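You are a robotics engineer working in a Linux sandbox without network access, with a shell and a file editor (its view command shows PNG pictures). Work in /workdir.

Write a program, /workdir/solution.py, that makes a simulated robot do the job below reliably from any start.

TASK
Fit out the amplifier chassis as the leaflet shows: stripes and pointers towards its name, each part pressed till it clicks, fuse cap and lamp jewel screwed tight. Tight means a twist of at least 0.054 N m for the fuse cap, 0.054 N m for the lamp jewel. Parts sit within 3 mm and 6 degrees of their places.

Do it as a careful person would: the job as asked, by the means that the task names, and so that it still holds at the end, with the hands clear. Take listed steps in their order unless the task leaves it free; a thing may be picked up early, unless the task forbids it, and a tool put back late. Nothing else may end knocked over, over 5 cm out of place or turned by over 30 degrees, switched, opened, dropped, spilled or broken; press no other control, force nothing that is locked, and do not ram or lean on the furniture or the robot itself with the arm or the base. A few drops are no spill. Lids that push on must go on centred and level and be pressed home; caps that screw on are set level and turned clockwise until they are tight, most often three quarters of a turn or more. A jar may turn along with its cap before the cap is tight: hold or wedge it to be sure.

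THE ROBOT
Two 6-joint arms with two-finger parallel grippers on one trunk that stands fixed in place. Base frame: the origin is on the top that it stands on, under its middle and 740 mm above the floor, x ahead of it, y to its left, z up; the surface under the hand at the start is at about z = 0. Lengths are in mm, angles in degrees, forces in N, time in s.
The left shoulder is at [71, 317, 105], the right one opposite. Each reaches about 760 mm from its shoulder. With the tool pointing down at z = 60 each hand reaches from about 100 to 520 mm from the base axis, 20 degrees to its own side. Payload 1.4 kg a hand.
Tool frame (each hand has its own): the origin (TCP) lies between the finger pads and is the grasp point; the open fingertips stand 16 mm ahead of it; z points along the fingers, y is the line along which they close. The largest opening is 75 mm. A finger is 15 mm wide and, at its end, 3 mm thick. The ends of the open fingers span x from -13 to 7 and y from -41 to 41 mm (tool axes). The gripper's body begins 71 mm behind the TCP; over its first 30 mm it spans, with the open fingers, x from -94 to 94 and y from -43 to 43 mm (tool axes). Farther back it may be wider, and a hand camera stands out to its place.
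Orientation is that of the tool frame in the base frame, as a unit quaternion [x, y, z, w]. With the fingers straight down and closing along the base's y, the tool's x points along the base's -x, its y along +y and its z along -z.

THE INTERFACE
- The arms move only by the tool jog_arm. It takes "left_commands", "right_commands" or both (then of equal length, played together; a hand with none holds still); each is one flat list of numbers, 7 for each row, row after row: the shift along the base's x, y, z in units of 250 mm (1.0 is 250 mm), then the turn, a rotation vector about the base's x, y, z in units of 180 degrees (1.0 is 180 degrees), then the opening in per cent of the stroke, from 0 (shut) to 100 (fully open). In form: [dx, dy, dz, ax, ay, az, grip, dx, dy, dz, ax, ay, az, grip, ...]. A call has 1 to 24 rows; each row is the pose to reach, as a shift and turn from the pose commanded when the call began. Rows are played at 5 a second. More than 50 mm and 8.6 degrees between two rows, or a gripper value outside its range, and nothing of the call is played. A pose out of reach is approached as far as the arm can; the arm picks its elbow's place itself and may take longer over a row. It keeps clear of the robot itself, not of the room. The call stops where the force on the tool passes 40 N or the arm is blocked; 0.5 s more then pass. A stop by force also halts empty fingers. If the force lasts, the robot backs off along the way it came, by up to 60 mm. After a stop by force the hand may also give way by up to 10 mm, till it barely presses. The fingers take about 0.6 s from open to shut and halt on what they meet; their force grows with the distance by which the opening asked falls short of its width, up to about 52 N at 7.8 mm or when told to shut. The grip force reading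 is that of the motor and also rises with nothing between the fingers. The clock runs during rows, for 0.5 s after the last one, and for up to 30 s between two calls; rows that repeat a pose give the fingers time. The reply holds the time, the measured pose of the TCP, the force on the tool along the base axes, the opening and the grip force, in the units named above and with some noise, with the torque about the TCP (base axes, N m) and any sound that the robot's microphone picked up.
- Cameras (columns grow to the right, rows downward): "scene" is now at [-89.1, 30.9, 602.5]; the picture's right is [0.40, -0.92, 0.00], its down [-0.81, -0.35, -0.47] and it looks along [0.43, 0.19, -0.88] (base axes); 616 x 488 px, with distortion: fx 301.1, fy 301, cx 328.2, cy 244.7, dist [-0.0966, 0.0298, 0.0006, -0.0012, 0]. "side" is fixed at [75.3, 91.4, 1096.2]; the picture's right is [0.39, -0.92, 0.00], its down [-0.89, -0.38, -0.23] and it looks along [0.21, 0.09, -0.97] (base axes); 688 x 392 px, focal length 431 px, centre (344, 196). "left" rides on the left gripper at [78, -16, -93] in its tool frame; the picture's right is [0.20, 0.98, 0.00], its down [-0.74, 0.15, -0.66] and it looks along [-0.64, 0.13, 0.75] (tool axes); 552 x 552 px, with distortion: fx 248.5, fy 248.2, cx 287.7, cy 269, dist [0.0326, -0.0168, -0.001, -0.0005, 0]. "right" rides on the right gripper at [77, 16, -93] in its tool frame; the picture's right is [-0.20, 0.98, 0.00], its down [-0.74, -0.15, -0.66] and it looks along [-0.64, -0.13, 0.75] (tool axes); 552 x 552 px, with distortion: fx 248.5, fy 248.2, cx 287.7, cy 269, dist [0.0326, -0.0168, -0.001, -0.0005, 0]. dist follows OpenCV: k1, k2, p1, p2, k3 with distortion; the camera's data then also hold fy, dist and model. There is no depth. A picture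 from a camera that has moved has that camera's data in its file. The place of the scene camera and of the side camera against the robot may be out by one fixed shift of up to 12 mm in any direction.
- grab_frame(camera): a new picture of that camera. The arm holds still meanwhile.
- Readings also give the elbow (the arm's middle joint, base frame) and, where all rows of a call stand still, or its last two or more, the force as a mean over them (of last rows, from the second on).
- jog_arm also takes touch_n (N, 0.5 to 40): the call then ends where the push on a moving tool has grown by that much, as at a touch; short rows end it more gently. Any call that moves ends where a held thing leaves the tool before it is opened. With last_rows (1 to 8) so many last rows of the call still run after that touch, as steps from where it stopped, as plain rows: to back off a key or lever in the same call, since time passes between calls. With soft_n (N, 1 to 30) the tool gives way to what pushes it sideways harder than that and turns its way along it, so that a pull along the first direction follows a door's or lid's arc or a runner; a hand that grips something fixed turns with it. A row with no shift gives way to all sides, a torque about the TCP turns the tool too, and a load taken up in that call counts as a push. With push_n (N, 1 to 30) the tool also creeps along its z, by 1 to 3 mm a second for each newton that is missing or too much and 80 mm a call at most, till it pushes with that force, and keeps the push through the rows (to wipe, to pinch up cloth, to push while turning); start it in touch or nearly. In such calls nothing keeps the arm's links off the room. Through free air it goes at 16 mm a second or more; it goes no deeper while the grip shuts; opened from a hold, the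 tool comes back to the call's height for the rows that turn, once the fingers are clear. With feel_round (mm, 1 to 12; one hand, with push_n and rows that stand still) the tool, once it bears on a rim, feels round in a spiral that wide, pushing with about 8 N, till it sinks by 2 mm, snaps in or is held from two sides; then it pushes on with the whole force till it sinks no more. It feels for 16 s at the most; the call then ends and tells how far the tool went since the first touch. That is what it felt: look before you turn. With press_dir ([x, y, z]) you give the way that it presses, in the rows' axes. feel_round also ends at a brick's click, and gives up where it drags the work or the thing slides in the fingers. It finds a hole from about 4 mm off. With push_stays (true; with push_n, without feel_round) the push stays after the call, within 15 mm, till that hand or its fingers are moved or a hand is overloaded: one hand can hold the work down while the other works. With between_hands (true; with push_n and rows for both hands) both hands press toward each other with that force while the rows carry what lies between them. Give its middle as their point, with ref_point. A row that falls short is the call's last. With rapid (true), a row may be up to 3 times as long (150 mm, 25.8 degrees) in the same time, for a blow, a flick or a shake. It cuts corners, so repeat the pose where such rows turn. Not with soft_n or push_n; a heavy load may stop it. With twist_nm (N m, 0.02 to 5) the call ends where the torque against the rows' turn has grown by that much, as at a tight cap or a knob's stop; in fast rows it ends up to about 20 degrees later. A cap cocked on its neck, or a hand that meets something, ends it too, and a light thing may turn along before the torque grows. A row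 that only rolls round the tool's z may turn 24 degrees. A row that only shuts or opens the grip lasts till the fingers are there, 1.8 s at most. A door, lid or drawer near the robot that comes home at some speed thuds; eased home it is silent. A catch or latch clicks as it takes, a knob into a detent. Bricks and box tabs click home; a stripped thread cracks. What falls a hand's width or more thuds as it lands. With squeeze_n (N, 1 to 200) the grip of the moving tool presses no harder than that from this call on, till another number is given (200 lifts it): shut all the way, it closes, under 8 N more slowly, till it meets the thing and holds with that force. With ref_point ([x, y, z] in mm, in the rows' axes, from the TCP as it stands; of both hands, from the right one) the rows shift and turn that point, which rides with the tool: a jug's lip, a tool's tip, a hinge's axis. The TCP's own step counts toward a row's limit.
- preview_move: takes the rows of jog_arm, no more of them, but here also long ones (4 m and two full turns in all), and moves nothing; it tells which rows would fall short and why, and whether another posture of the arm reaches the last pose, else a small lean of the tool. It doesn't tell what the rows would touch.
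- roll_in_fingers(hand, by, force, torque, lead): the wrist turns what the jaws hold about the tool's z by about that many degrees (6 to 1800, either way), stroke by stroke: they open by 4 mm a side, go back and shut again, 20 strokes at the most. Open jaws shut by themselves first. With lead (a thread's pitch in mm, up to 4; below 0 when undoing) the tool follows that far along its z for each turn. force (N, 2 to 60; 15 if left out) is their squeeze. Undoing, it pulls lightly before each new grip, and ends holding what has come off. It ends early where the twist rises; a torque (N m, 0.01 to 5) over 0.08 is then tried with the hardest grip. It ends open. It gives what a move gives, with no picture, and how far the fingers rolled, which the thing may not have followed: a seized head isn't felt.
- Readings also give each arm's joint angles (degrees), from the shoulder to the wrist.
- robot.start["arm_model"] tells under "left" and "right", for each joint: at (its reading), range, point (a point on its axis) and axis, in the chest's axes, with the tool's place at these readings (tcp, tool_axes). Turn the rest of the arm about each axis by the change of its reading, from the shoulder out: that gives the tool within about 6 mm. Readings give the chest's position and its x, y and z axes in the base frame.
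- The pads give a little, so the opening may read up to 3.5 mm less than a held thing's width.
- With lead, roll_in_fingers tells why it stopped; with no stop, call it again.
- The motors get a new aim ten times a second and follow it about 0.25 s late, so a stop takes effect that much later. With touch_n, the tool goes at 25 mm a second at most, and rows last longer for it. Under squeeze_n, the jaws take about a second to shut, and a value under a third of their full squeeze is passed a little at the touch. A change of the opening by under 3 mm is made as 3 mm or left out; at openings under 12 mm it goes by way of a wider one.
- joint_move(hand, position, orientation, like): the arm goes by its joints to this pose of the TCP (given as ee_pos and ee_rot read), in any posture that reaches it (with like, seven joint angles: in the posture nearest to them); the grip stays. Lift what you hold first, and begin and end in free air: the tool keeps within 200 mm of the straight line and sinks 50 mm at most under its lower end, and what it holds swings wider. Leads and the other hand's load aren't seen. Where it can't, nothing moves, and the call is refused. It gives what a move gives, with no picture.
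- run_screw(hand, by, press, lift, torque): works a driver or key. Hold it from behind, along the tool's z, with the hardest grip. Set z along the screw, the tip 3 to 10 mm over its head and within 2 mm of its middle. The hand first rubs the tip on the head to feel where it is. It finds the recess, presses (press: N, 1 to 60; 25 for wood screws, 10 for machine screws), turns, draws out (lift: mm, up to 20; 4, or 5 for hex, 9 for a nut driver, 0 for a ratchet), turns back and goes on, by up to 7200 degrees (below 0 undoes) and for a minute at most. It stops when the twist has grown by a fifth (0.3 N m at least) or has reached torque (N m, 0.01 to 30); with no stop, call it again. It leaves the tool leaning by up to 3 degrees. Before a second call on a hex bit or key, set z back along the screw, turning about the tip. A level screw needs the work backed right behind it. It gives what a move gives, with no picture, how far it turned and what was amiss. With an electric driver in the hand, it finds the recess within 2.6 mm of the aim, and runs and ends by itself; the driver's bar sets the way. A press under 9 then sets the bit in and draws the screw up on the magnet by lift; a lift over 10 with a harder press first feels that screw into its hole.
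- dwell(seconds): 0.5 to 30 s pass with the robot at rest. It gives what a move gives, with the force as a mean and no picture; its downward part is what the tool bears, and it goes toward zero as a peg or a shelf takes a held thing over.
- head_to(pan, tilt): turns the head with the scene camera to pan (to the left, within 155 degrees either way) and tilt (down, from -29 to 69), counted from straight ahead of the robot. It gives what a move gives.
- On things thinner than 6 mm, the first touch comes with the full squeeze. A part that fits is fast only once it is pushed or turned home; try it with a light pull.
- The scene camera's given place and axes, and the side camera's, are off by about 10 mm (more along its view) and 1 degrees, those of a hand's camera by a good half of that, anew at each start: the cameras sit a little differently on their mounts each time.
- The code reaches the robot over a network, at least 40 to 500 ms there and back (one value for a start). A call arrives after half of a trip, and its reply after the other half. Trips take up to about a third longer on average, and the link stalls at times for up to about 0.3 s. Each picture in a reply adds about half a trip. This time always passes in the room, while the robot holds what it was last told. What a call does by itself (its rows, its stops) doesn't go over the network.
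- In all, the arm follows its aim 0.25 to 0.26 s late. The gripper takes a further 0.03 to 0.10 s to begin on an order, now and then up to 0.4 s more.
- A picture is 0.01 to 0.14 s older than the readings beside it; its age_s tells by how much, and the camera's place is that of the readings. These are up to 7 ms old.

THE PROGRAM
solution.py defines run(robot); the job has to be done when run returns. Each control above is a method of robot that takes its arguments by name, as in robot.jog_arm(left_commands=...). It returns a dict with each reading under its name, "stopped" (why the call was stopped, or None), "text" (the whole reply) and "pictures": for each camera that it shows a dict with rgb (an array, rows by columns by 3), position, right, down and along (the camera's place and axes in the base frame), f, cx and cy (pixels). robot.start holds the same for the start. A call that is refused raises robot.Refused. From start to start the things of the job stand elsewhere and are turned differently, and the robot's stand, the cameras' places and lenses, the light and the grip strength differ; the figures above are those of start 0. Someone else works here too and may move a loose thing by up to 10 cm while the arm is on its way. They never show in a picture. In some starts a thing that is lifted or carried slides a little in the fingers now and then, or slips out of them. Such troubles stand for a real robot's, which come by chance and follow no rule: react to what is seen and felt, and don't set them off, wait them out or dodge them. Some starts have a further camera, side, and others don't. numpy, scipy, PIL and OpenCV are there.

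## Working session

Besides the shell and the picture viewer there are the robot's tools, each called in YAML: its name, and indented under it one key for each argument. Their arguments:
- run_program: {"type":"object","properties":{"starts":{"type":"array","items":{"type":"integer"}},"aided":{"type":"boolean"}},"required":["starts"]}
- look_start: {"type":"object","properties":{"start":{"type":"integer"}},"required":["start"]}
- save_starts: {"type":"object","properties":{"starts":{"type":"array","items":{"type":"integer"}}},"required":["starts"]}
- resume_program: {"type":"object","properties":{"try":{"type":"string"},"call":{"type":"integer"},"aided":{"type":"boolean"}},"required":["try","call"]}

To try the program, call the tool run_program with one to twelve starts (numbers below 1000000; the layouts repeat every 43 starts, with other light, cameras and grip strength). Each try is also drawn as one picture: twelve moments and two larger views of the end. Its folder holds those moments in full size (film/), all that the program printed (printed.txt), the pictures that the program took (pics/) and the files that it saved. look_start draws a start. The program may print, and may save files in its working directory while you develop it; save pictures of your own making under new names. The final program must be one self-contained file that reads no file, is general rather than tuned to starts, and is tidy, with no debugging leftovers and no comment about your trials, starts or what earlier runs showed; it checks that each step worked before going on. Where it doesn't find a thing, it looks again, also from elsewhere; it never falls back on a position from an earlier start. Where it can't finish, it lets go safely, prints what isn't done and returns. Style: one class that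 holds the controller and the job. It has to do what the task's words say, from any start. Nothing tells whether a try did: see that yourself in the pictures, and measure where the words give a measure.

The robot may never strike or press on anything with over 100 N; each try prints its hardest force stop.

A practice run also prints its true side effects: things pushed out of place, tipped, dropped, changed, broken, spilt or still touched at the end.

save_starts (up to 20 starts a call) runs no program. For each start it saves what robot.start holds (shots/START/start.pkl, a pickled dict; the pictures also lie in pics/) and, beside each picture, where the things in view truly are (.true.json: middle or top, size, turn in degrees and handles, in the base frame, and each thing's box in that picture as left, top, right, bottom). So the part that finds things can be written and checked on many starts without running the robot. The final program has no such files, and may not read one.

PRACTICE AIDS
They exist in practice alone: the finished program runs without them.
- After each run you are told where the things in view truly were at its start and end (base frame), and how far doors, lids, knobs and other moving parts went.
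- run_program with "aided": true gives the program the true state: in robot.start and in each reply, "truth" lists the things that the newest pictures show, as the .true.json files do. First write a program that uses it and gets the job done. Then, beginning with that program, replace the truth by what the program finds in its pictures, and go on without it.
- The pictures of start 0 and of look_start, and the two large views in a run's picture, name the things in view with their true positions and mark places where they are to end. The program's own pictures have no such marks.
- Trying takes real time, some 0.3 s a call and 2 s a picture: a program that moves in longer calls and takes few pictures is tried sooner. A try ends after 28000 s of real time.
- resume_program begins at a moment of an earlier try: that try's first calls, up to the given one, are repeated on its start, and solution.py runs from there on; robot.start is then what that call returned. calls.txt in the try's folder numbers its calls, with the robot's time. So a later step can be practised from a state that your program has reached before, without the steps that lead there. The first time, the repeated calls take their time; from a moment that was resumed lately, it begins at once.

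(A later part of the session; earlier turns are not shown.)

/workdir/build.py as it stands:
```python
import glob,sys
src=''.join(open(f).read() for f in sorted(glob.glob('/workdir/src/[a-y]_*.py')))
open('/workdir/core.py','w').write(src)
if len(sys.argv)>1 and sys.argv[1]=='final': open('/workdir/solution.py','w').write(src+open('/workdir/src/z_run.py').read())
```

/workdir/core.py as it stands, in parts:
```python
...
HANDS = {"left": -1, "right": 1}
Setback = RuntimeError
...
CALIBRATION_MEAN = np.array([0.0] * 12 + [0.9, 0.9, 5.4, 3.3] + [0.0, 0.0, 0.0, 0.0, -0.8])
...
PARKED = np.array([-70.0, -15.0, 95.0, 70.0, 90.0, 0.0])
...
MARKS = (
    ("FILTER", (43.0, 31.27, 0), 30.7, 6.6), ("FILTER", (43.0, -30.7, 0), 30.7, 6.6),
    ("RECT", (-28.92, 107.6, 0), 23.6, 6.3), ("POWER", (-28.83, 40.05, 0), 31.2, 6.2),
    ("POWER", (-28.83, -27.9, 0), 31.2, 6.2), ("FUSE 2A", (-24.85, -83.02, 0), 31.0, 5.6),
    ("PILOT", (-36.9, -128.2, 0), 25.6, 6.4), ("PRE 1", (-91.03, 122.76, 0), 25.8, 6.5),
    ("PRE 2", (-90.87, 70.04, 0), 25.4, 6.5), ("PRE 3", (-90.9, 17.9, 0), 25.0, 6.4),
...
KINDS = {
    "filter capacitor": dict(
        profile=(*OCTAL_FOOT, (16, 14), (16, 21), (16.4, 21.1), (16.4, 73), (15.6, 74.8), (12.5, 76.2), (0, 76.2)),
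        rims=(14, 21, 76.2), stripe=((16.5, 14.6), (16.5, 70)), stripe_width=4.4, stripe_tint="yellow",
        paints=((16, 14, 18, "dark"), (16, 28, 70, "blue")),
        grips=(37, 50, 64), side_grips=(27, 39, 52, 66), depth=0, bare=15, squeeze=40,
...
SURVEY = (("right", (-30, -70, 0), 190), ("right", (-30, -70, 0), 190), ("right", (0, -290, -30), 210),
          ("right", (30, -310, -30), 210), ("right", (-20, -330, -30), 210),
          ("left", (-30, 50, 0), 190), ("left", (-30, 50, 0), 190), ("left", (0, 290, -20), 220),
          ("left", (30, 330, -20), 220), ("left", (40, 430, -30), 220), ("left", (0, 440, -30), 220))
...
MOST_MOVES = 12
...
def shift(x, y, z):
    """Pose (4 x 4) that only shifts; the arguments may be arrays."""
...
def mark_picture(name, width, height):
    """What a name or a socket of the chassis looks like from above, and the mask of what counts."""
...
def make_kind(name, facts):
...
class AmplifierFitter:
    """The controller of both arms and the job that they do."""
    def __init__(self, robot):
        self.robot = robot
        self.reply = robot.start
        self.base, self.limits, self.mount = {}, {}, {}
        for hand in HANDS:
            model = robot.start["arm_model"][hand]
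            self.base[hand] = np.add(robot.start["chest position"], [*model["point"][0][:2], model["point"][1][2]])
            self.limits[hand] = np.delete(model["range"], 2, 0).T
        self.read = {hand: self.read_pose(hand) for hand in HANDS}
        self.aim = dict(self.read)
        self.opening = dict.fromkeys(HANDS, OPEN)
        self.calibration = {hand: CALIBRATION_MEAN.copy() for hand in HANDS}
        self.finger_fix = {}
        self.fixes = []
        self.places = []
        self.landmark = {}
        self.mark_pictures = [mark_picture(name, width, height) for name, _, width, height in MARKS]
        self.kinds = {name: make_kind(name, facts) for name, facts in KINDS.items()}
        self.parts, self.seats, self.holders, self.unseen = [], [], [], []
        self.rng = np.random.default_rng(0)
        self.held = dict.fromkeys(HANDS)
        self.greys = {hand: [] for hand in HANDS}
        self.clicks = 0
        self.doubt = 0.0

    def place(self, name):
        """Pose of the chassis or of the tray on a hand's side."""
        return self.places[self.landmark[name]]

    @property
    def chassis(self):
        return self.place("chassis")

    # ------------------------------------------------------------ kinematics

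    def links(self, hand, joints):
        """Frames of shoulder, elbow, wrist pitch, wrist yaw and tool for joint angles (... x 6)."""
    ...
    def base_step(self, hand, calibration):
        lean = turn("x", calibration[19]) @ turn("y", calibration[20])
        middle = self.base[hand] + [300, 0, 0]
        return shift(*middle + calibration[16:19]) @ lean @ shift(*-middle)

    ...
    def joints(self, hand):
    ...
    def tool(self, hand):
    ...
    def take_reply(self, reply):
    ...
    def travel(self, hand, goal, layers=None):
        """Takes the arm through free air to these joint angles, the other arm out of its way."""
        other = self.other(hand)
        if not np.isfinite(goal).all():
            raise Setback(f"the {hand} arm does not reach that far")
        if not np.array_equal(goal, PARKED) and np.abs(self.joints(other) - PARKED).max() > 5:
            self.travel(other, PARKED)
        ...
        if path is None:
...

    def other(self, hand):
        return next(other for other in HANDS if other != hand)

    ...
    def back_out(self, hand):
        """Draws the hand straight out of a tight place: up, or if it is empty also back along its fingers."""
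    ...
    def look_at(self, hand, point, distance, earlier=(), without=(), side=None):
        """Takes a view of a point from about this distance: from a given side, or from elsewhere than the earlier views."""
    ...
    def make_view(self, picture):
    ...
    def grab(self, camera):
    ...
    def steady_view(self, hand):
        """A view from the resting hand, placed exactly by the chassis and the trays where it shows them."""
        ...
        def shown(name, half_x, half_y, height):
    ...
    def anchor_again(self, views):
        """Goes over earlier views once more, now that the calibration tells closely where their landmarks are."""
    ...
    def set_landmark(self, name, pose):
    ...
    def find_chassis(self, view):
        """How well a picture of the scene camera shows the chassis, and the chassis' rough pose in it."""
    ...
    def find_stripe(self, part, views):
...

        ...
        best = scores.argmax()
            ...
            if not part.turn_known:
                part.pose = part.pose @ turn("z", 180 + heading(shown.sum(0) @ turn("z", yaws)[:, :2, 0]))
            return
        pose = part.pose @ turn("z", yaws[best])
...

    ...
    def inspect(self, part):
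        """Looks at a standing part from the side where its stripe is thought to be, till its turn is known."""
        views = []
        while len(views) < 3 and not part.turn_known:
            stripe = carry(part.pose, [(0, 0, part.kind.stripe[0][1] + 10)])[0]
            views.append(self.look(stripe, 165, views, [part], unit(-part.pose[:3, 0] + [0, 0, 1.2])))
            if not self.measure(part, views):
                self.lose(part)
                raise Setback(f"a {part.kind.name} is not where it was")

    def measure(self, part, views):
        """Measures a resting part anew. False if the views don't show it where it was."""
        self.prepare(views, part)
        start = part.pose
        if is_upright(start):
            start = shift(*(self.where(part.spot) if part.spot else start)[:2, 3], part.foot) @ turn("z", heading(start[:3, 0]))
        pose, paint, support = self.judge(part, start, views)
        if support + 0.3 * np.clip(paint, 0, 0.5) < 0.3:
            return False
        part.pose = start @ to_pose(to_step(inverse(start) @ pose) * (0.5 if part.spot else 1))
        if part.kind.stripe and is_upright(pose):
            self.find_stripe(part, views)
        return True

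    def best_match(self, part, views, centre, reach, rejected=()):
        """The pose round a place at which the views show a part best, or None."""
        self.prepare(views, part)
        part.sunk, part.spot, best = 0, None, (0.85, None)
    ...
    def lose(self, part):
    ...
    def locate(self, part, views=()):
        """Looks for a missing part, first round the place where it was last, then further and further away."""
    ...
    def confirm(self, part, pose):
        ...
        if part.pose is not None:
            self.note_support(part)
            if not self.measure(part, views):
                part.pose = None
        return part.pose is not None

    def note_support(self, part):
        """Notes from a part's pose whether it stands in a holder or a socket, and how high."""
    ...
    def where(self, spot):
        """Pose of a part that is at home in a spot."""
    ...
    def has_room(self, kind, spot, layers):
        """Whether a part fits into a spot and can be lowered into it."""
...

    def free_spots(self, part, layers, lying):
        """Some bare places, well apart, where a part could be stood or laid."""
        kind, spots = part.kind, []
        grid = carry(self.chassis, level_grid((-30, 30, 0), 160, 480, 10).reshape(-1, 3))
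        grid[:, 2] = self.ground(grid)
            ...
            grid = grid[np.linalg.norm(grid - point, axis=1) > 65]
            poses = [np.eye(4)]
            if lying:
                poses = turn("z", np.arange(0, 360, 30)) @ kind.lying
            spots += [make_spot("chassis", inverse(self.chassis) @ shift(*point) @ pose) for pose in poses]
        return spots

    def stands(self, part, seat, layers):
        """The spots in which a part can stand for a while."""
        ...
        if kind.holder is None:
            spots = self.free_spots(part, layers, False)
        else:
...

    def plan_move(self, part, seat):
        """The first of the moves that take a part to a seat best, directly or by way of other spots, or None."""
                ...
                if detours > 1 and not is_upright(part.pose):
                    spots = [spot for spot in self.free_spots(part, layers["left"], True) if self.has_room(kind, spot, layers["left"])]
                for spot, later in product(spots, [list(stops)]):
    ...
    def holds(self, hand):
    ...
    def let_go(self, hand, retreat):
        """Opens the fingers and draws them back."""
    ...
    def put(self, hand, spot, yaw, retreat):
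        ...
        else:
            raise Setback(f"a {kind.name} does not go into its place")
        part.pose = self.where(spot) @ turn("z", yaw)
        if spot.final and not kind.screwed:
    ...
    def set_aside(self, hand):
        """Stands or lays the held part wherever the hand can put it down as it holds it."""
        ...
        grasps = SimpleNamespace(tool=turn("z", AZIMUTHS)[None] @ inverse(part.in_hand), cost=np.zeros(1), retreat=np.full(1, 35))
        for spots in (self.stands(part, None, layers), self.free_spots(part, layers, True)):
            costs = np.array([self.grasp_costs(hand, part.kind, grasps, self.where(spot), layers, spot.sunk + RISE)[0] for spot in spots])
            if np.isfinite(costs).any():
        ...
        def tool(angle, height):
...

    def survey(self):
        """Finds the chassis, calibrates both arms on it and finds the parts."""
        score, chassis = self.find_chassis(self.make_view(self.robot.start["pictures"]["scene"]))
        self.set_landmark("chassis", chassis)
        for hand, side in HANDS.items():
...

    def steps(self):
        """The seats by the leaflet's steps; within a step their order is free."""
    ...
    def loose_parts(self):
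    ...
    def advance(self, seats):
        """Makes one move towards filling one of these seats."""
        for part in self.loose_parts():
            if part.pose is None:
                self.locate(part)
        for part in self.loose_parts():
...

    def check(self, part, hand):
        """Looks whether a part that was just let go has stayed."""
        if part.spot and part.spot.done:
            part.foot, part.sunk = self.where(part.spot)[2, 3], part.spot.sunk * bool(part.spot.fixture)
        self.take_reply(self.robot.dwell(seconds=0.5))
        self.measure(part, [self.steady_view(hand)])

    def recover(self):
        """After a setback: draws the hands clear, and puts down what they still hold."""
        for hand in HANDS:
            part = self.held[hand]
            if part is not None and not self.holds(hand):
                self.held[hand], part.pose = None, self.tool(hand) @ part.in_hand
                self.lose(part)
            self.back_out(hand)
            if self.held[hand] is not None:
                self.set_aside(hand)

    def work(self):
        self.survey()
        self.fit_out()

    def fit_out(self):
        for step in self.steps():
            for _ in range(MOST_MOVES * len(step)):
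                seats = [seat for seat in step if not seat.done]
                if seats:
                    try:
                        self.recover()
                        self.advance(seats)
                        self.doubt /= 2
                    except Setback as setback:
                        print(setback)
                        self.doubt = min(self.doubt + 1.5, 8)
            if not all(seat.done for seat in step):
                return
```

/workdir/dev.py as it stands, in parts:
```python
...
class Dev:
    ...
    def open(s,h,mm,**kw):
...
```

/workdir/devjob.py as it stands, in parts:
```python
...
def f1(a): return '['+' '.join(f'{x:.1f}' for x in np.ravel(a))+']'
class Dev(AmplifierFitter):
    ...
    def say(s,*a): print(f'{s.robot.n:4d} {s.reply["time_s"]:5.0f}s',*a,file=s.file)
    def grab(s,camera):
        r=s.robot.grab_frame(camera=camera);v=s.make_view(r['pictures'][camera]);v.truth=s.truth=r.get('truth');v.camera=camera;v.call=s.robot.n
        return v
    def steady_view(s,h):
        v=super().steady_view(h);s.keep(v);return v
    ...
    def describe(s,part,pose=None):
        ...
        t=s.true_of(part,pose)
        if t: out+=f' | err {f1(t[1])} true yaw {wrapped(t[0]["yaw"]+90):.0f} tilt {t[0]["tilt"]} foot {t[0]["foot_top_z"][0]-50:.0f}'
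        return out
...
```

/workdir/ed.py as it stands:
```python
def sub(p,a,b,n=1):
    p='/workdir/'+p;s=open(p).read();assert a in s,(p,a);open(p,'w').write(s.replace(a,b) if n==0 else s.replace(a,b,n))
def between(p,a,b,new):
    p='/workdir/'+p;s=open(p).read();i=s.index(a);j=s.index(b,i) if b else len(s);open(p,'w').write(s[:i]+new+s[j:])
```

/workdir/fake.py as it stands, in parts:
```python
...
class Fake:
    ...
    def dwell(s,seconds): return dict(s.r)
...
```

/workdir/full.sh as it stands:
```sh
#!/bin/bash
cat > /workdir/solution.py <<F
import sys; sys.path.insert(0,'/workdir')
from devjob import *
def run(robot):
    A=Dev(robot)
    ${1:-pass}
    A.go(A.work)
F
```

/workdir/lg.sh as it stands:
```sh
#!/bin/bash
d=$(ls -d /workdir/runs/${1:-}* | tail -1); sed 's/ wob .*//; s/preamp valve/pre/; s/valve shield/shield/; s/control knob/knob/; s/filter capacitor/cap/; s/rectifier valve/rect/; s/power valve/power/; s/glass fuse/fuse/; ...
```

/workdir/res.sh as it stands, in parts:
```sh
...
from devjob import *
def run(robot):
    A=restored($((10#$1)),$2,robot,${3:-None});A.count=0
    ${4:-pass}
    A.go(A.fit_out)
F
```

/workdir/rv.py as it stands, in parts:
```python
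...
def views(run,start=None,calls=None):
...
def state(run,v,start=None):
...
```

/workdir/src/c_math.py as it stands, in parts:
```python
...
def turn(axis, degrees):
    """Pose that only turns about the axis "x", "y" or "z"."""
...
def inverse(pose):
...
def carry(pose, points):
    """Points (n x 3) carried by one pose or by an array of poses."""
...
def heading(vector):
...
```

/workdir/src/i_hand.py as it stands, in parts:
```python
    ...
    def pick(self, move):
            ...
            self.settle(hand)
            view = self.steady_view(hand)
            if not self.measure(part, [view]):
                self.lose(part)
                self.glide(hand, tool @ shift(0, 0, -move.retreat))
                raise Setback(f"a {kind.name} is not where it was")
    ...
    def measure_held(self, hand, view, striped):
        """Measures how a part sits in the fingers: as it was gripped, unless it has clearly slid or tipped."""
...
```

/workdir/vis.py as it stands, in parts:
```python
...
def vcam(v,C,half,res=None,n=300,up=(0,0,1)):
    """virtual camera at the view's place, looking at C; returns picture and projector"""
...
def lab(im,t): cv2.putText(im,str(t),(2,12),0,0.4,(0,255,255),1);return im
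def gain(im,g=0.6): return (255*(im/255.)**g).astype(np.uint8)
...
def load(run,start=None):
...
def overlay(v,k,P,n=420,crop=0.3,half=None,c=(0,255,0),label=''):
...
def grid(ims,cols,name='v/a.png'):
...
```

```bash
cd /workdir && ./lg.sh 029_start3 | sed -n '1,30p' | grep -E "cap " | cut -c1-150; cat > /tmp/t.py <<'E'
from rv import *
V=views(29,3);V=[v for v in V if v.call<60]
print([v.call for v in V])
ims=[]
for v in V[5:]:
    A=state(29,V[-1],3);p=A.parts[0];P=A.where(p.slot)@turn('z',10)
    ims.append(overlay(v,p.kind,P,300,0.35,label=v.call,c=(0,0,0) ) if 0 else lab(gain(vcam(v,carry(P,[(0,0,40)])[0],48,n=260)[0],0.6),v.call))
grid(ims,4)
E
PYTHONPATH=/workdir python3 /tmp/t.py
```

```text
 43 98s m True 0.80 0.62 cap at [-0.3 230.3 -42.8] yaw 81.5 | err [-0.3 0.4 0.2] T 10 tilt 0 foot -43 marks 0
 43 98s m True 0.69 0.62 cap at [-0.5 390.3 -42.9] yaw 3.7 | err [-0.5 0.3 0.1] T 3 tilt 0 foot -43 known marks 0
 43 98s m True 0.90 0.69 fuse cap at [-77.2 -309.4 -44.3] yaw -0.1 | err [-0.2 0.6 0.2] T 0 tilt 0 foot -45 marks 0
 43 98s === seat 0 cap cpu 13
 47 112s m True 0.72 0.64 cap at [-0.3 230.7 -43.1] yaw -89.5 | err [-0.3 0.6 -0.1] T 10 tilt 0 foot -43 marks 0
 52 122s m True 0.79 0.62 cap at [-0.1 230.3 -42.8] yaw -171 | err [-0.1 0.3 0.2] T 10 tilt 0 foot -43 marks 14
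 57 134s m True 0.74 0.60 cap at [-0.2 230.4 -42.8] yaw -21 | err [-0.2 0.4 0.2] T 10 tilt 0 foot -43 marks 0
 57 134s plan cap [-0.2 230.4 -42.8] left cost 12.2 tilt 20 az 10 h 63 yaw 0 via [-0.1 230.3 -43] 0.3s
 57 134s plan cap [-0.4 390.2 -42.9] left cost 4.3 tilt 10 az 0 h 64 yaw 0 final 0.2s
 57 134s PICK left cap at [-0.4 390.2 -42.9] yaw 3.7 | err [-0.4 0.2 0.1] T 3 tilt 0 foot -43
 61 146s m True 0.60 0.46 cap at [0.4 390.3 -43.1] yaw 3.4 | err [0.4 0.3 -0.1] T 3 tilt 0 foot -43 known marks 0
 64 153s m True 0.66 0.43 cap at [0.3 390.4 -43.1] yaw 3.2 | err [0.3 0.4 -0.1] T 3 tilt 0 foot -43 known marks 0
 72 176s held cap at [70.8 -31.7 25] yaw -0.2 | err [-0.1 0.2 0] T 0 tilt 0 foot 25 sup 0.55 0.54 apart 0.5 marks 5Traceback (most recent call last):
  File "/tmp/t.py", line 1, in <module>
    from rv import *
  File "/workdir/rv.py", line 2, in <module>
    from vis import *
  File "/workdir/vis.py", line 1, in <module>
    from core import *
  File "/workdir/core.py", line 6, in <module>
    import cv2
ModuleNotFoundError: No module named 'cv2'
```

View /workdir/v/a.png

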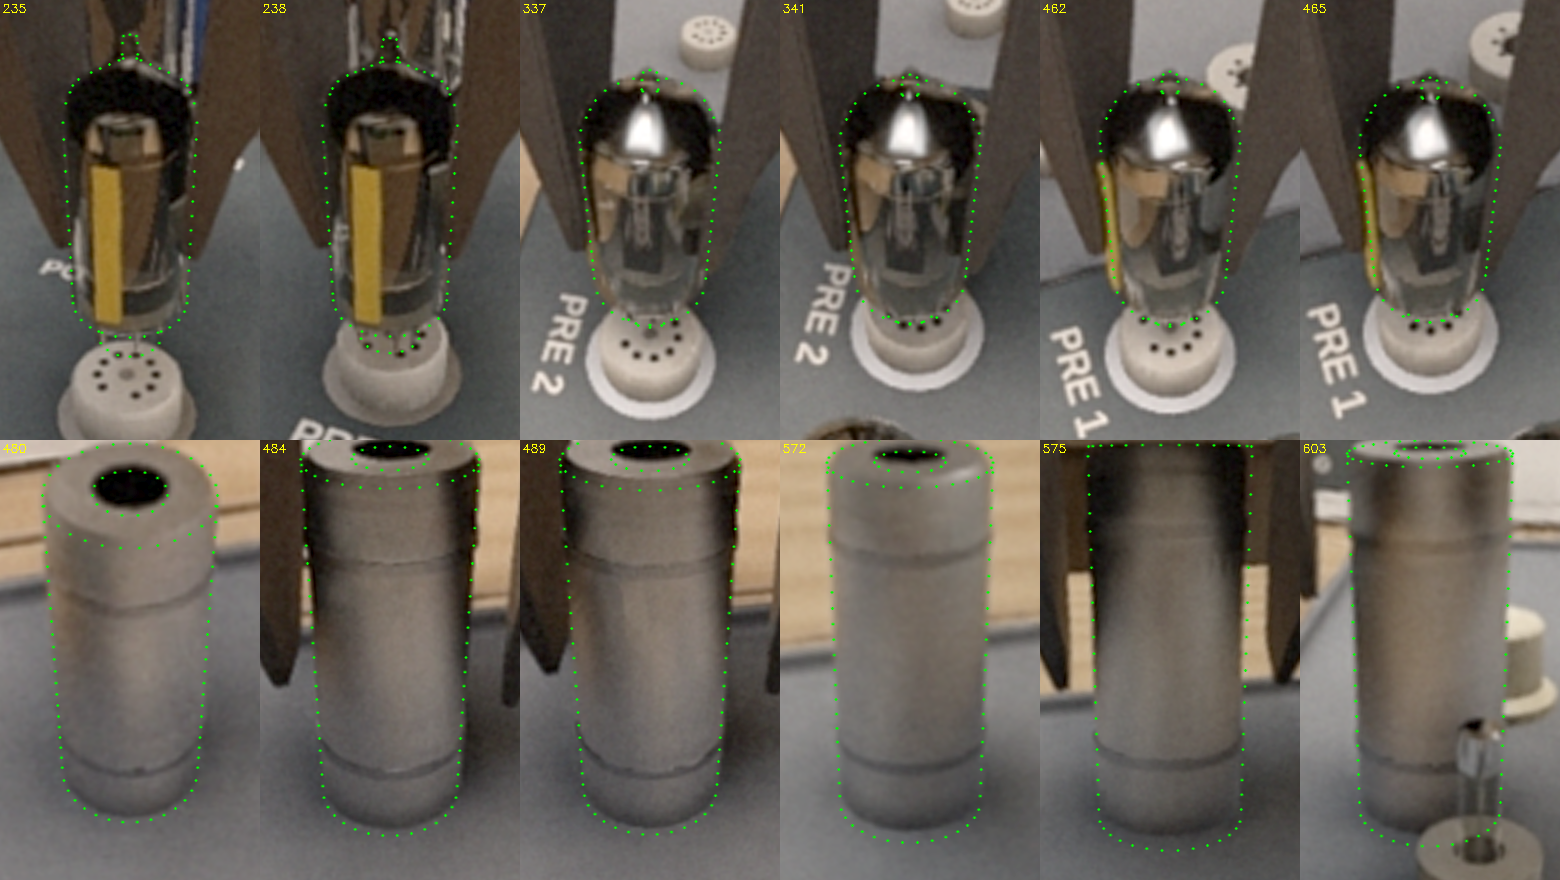

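```bash
cd /workdir && cat > /tmp/t.py <<'E'
import sys; sys.path.insert(0,'/workdir')
from rv import *
r=[]
for d in sorted(glob.glob('shots/*'),key=lambda d:int(d.split('/')[1]))[::3]:
    st=pickle.load(open(d+'/start.pkl','rb'));A=AmplifierFitter(SimpleNamespace(start=st))
    v=A.make_view(st['pictures']['scene']);s,c=A.find_chassis(v)
    v.rgb=np.ascontiguousarray(v.rgb[::-1]);s2,_=A.find_chassis(v)
    r.append(f'{d[6:]}:{s:.2f}/{s2:.2f}({c[0,3]:.0f},{c[1,3]:.0f},{heading(c[:3,0]):.0f})')
print(' '.join(r))
E
python3 /tmp/t.py
```

```text
0:0.54/0.28(330,195,0) 3:0.49/0.33(306,255,0) 6:0.41/0.26(375,3,0) 9:0.50/0.27(297,138,-2) 12:0.51/0.29(324,198,0) 15:0.41/0.24(360,-3,0) 18:0.46/0.27(360,207,2) 21:0.49/0.25(297,204,0) 24:0.48/0.21(291,99,0) 27:0.48/0.27(327,195,0) 30:0.49/0.30(345,243,0) 33:0.48/0.28(330,201,-2) 36:0.49/0.28(339,249,0) 39:0.51/0.27(342,213,0) 42:0.44/0.24(360,96,2) 45:0.48/0.28(333,246,0) 48:0.46/0.30(357,201,0) 51:0.46/0.27(336,195,0) 54:0.45/0.30(366,264,2) 57:0.51/0.24(339,171,2)
```

```bash
cd /workdir && cat > /tmp/e5.py <<'E'
import sys; sys.path.insert(0,'/workdir')
from ed import *
j='src/j_job.py'
between(j,'    def survey(self','        self.set_landmark("chassis"','''    def spot_chassis(self):
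        """The chassis' rough pose from the scene camera; the head looks round if it doesn't show at once."""
        score, chassis = self.find_chassis(self.grab("scene"))
        for pan, tilt in product((20, 45, -10, 70, -40), (60, 50)):
            if score < 0.37:
                self.take_reply(self.robot.head_to(pan=pan, tilt=tilt))
                score, chassis = max((score, chassis), self.find_chassis(self.grab("scene")), key=lambda found: found[0])
        return chassis

    def survey(self):
        """Finds the chassis, calibrates both arms on it and finds the parts that are in their places on the trays."""
        self.forget()
        chassis = self.spot_chassis()
''')
between(j,'        views = []\n        for hand, point','    def steps(self','''        views = []
        for hand, point, distance in SURVEY:
            for _ in range(3):
                try:
                    views.append(self.look_at(hand, carry(self.chassis, [point])[0], distance, views[-3:]))
                    break
                except Setback as setback:
                    print(setback)
        self.anchor_again(views)
        if any(sum(view.marks for view in views if view.hand == hand) < 8 for hand in HANDS):
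            raise Setback("the hands' cameras do not find the chassis")
        self.unseen = []
        near = lambda part: [view for view in views if view.hand == part.slot.landmark][-5:]
        for part in self.parts:
            part.pose = self.where(part.slot)
            self.note_support(part)
        for part in self.parts:
            if not self.measure(part, near(part)):
                self.lose(part)
        self.surveyed = True
        for part in self.parts:
            if part.pose is None:
                self.locate(part, near(part))

''')
between(j,'    def check(self',None,'''    def check(self, part, hand):
        """Looks whether a part that was just let go has stayed, unless a click has told so."""
        if not (part.spot and part.spot.done and part.kind.push):
            self.take_reply(self.robot.dwell(seconds=0.5))
            if not self.measure(part, [self.steady_view(hand)]) and not (part.spot and part.spot.done):
                self.lose(part)
                raise Setback(f"a {part.kind.name} did not stay where it was put")

    def recover(self):
        """After a setback: draws the hands clear, and puts down what they still hold."""
        for hand in HANDS:
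            part = self.held[hand]
            if part is not None and not self.holds(hand):
                self.held[hand], part.pose = None, self.tool(hand) @ part.in_hand
                self.lose(part)
            self.back_out(hand)
            if self.held[hand] is not None:
                self.set_aside(hand)

    def persist(self, action, finished, tries):
        """Repeats an action till it has done its work; setbacks make the plans vary."""
        for _ in range(tries):
            if finished():
                break
            try:
                action()
                self.doubt /= 2
            except Setback as setback:
                print(setback)
                self.doubt = min(self.doubt + 1.5, 8)
        return finished()

    def withdraw(self):
        self.recover()
        for hand in HANDS:
            self.travel(hand, PARKED)

    def fit_out(self):
        for step in self.steps():
            open_seats = lambda: [seat for seat in step if not seat.done]
            if not self.persist(lambda: self.advance(open_seats()), lambda: not open_seats(), MOST_MOVES * len(step)):
                break
        self.persist(self.withdraw, lambda: all(map(self.is_parked, HANDS)) and not any(self.held.values()), 6)

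    def work(self):
        if self.persist(self.survey, lambda: self.surveyed, 3):
            self.fit_out()
        missing = [seat.kind.name for seat in self.seats if not seat.done]
        print("not fitted: " + ", ".join(missing) if missing else "the chassis is fitted out")
''')
sub(j,'''these seats."""
        for part in self.loose_parts():
            if part.pose is None:''','''these seats."""
        self.recover()
        for part in self.loose_parts():
            if part.pose is None:''')
d='src/d_class.py'
between(d,'        self.calibration = {hand: CAL','    def place(self','''        self.held = dict.fromkeys(HANDS)
        self.mark_pictures = [mark_picture(name, width, height) for name, _, width, height in MARKS]
        self.kinds = {name: make_kind(name, facts) for name, facts in KINDS.items()}
        self.rng = np.random.default_rng(0)
        self.clicks, self.doubt = 0, 0.0
        self.forget()

    def forget(self):
        """Clears all that the cameras have told."""
        self.calibration = {hand: CALIBRATION_MEAN.copy() for hand in HANDS}
        self.greys = {hand: [] for hand in HANDS}
        self.finger_fix, self.fixes, self.landmark, self.places = {}, [], {}, []
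        self.parts, self.seats, self.holders, self.unseen = [], [], [], []
        self.surveyed = False

''')
sub(d,'''        middle = self.base[hand] + [300, 0, 0]
        return shift(*middle + calibration[16:19]) @ lean @ shift(*-middle)''','''        pivot = self.base[hand] + [300, 0, 0]
        return shift(*pivot + calibration[16:19]) @ lean @ shift(*-pivot)''')
e='src/e_plan.py'
sub(e,'and np.abs(self.joints(other) - PARKED).max() > 5:','and not self.is_parked(other):')
sub(e,'''    def other(self''','''    def is_parked(self, hand):
        return np.abs(self.joints(hand) - PARKED).max() < 5

    def other(self''')
g='src/g_find.py'
sub(g,'''                part.pose = part.pose @ turn("z", 180 + heading(shown.sum(0) @ turn("z", yaws)[:, :2, 0]))
''','''                seen = np.convolve(np.tile(shown.sum(0), 3), np.ones(15) / 15, "same")[len(yaws):-len(yaws)]
                part.pose = part.pose @ turn("z", yaws[(seen + np.abs(yaws) / 900).argmin()])
''')
sub(g,'while len(views) < 3 and','while len(views) < 4 and')
h='src/h_move.py'
between(h,'    def free_spots','        kind, spots = part.kind','''    def free_spots(self, part, layers, poses):
        """Some bare places, well apart, where a part could rest in one of these poses."""
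''')
sub(h,'''        kind, spots = part.kind, []
        grid = carry''','''        spots, lying = [], len(poses) > 1
        grid = carry''')
between(h,'            poses = [np.eye(4)]\n','            spots += [make','')
sub(h,'self.free_spots(part, layers, False)','self.free_spots(part, layers, [np.eye(4)])')
sub(h,'''spots = [spot for spot in self.free_spots(part, layers["left"], True) if self.has_room(kind, spot, layers["left"])]''','''spots = self.berths(part, layers["left"], kind.lying)''')
sub(h,'''    def plan_move(self''','''    def berths(self, part, layers, pose):
        """The spots in which a part can be laid down in a pose, whichever way it then points."""
        spots = self.free_spots(part, layers, turn("z", np.arange(0, 360, 30)) @ pose)
        return [spot for spot in spots if self.has_room(part.kind, spot, layers)]

    def plan_move(self''')
i='src/i_hand.py'
sub(i,'''        for spots in (self.stands(part, None, layers), self.free_spots(part, layers, True)):
''','''        as_held = part.pose - shift(*part.pose[:2, 3], carry(part.pose, part.kind.cloud)[:, 2].min()) + np.eye(4)
        for pose in (None, part.kind.lying, as_held):
            spots = self.stands(part, None, layers) if pose is None else self.berths(part, layers, pose)
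''')
sub(i,'''        else:
            raise Setback(f"a {kind.name} does not go into its place")''','''        else:
            part.turn_known = False
            raise Setback(f"a {kind.name} does not go into its place")''')
sub(i,'''        self.note_support(part)
        self.let_go(hand, retreat)''','''        self.note_support(part)
        if not self.holds(hand):
            spot.done &= bool(kind.push)
        self.let_go(hand, retreat)''')
sub('devjob.py',"    def grab(s,camera):\n","    def grab(s,camera):\n")
open('/workdir/src/z_run.py','w').write('''

def run(robot):
    AmplifierFitter(robot).work()
''')
E
python3 /tmp/e5.py; python3 build.py; sed -n '/def put/,/def set_aside/p' src/i_hand.py; python3 -m pyflakes core.py 2>/dev/null | head; export OMP_NUM_THREADS=1; python3 tplan.py 5 7
```

```text
    def put(self, hand, spot, yaw, retreat):
        """Puts the held part into a spot, presses it home if that is its seat, and lets go."""
        part = self.held[hand]
        kind, rest = part.kind, part.kind.rest if spot.final else 0
        above = lambda height: shift(0, 0, spot.sunk + height) @ tool
        tool = self.where(spot) @ turn("z", yaw) @ inverse(part.in_hand)
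        self.travel(hand, self.joints_for(hand, above(RISE)))
        tool = self.sight_goal(hand, spot, yaw)
        for offset in PECKS:
            if part.slid and clearance(self.obstacles(hand), tool, gripper_points(self.reply[hand + "_opening"])) < -1.5:
                raise Setback(f"a {kind.name} sits too badly in the fingers")
            self.glide(hand, above(4), 6)
            tool = shift(*turn("z", heading(tool[:3, 1]) - 90)[:3, :2] @ offset) @ self.sight_goal(hand, spot, yaw)
            self.glide(hand, above(3), 6)
            self.clicks = 0
            height = self.lower(hand, tool, spot.sunk + 3, rest - (5 if spot.sunk else 2))
            if not spot.sunk or height < rest + min(4, (spot.sunk - rest) / 2):
                if not spot.final or not kind.push or self.press(hand, tool):
                    break
            self.glide(hand, above(6), 6)
        else:
            part.turn_known = False
            raise Setback(f"a {kind.name} does not go into its place")
        part.pose = self.where(spot) @ turn("z", yaw)
        if spot.final and not kind.screwed:
            spot.done = True
        else:
            self.glide(hand, shift(0, 0, height - 1) @ tool)
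        self.note_support(part)
        if not self.holds(hand):
            spot.done &= bool(kind.push)
        self.let_go(hand, retreat)

    def set_aside(self, hand):
(7, 0) (290, 100) 8s rec:l c3 t20 h62->up(0,230) | fil:l c45 t90 h26->ly(-82,480) | fil:l c19 t50 h72->up(77,390)
(7, 1) (290, 100) 4s fil:l c40 t90 h68->ly(53,461) | fil:l c20 t60 h68->up(0,390)
```

```bash
cd /workdir && cat > /tmp/e6.py <<'E'
import sys; sys.path.insert(0,'/workdir')
from ed import *
i='src/i_hand.py'
sub(i,'''        if not self.holds(hand):
            spot.done &= bool(kind.push)
''','')
sub(i,'''        view = self.steady_view(hand)
        self.measure_held(''','''        view = self.steady_view(hand)
        if not self.holds(hand):
            raise Setback(f"a {part.kind.name} has slipped out of the fingers")
        self.measure_held(''')
sub('devjob.py',"    def steady_view(s,h):","""    def locate(s,part,views=()):
        s.say('LOCATE',part.kind.name,f1(carry(inverse(s.chassis),[part.last])));super().locate(part,views)
    def best_match(s,part,*a):
        r=super().best_match(part,*a);s.say('  match',s.describe(part,r) if r is not None else None);return r
    def steady_view(s,h):""")
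sub('devjob.py',"""out+=f' | err {f1(t[1])} true yaw""","""out+=(f' head {heading(L[:3,2]):.0f}' if tilt>20 else '')+f' | err {f1(t[1])} true yaw""")
E
python3 /tmp/e6.py; python3 build.py; ./full.sh "A.most=12"; cat > sm.sh <<'E'
#!/bin/bash
# one line a start: setbacks and other notable events
for d in /workdir/runs/${1}_start${2:-*}; do b=$(basename $d); echo "== $b $(tail -1 $d/log.txt)"; ./lg.sh $b$ 2>/dev/null | grep -E "SETB|SLID|Traceback|Error|left the|thud|press False" | awk '{$2="";print}' | sed 's/SETBACK //; s/held \(.*\) at .*SLID/\1 SLID/; s/ marks.*//; s/press False.*/pF/' | cut -c1-${W:-70} | tr '\n' ';' | cut -c1-${T:-900}; echo; done
E
chmod +x sm.sh; sed -i 's|d=$(ls -d /workdir/runs/${1:-}\* . tail -1)|d=$(ls -d /workdir/runs/* \| grep "runs/${1:-}" \| tail -1)|' lg.sh; head -c 130 lg.sh; echo; ./sm.sh 029
```

```text
#!/bin/bash
d=$(ls -d /workdir/runs/* | grep "runs/${1:-}" | tail -1); sed 's/ wob .*//; s/preamp valve/pre/; s/valve shield/shiel
== 029_start1  177   370s done 4 cpu 29
177  no hand can bring a rect to its place;177  no hand can bring a rect to its place;177  no hand can bring a rect to its place;177  no hand can bring a rect to its place;177  no hand can bring a rect to its place;177  no hand can bring a rect to its place;177  no hand can bring a rect to its place;177  no hand can bring a rect to its place;177  no hand can bring a rect to its place;

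== 029_start24 1325  2832s done 14 cpu 91
771  a knob is not where it was;849  a knob does not go into its place;922  a knob does not go into its place;991  a knob does not go into its place;1064  a knob does not go into its place;1135  a knob does not go into its place;1188  pF;1201  pF;1221  a knob does not go into its place;1296  a knob does not go into its place;1325  knob SLID [0 6 -1.5 1 0 0];1325  a knob sits too badly in the fingers;

== 029_start3  837  2037s done 17 cpu 59
90  a cap stands otherwise than it seemed;200  rect SLID [-0.6 -0.7 -4.5 -0.3 0.3 0];332  shield SLID [-1.6 0.6 -6.8 -0.2 -0.7 0];448  a jewel is not where it was;798  the stripe of a knob does not show;
```

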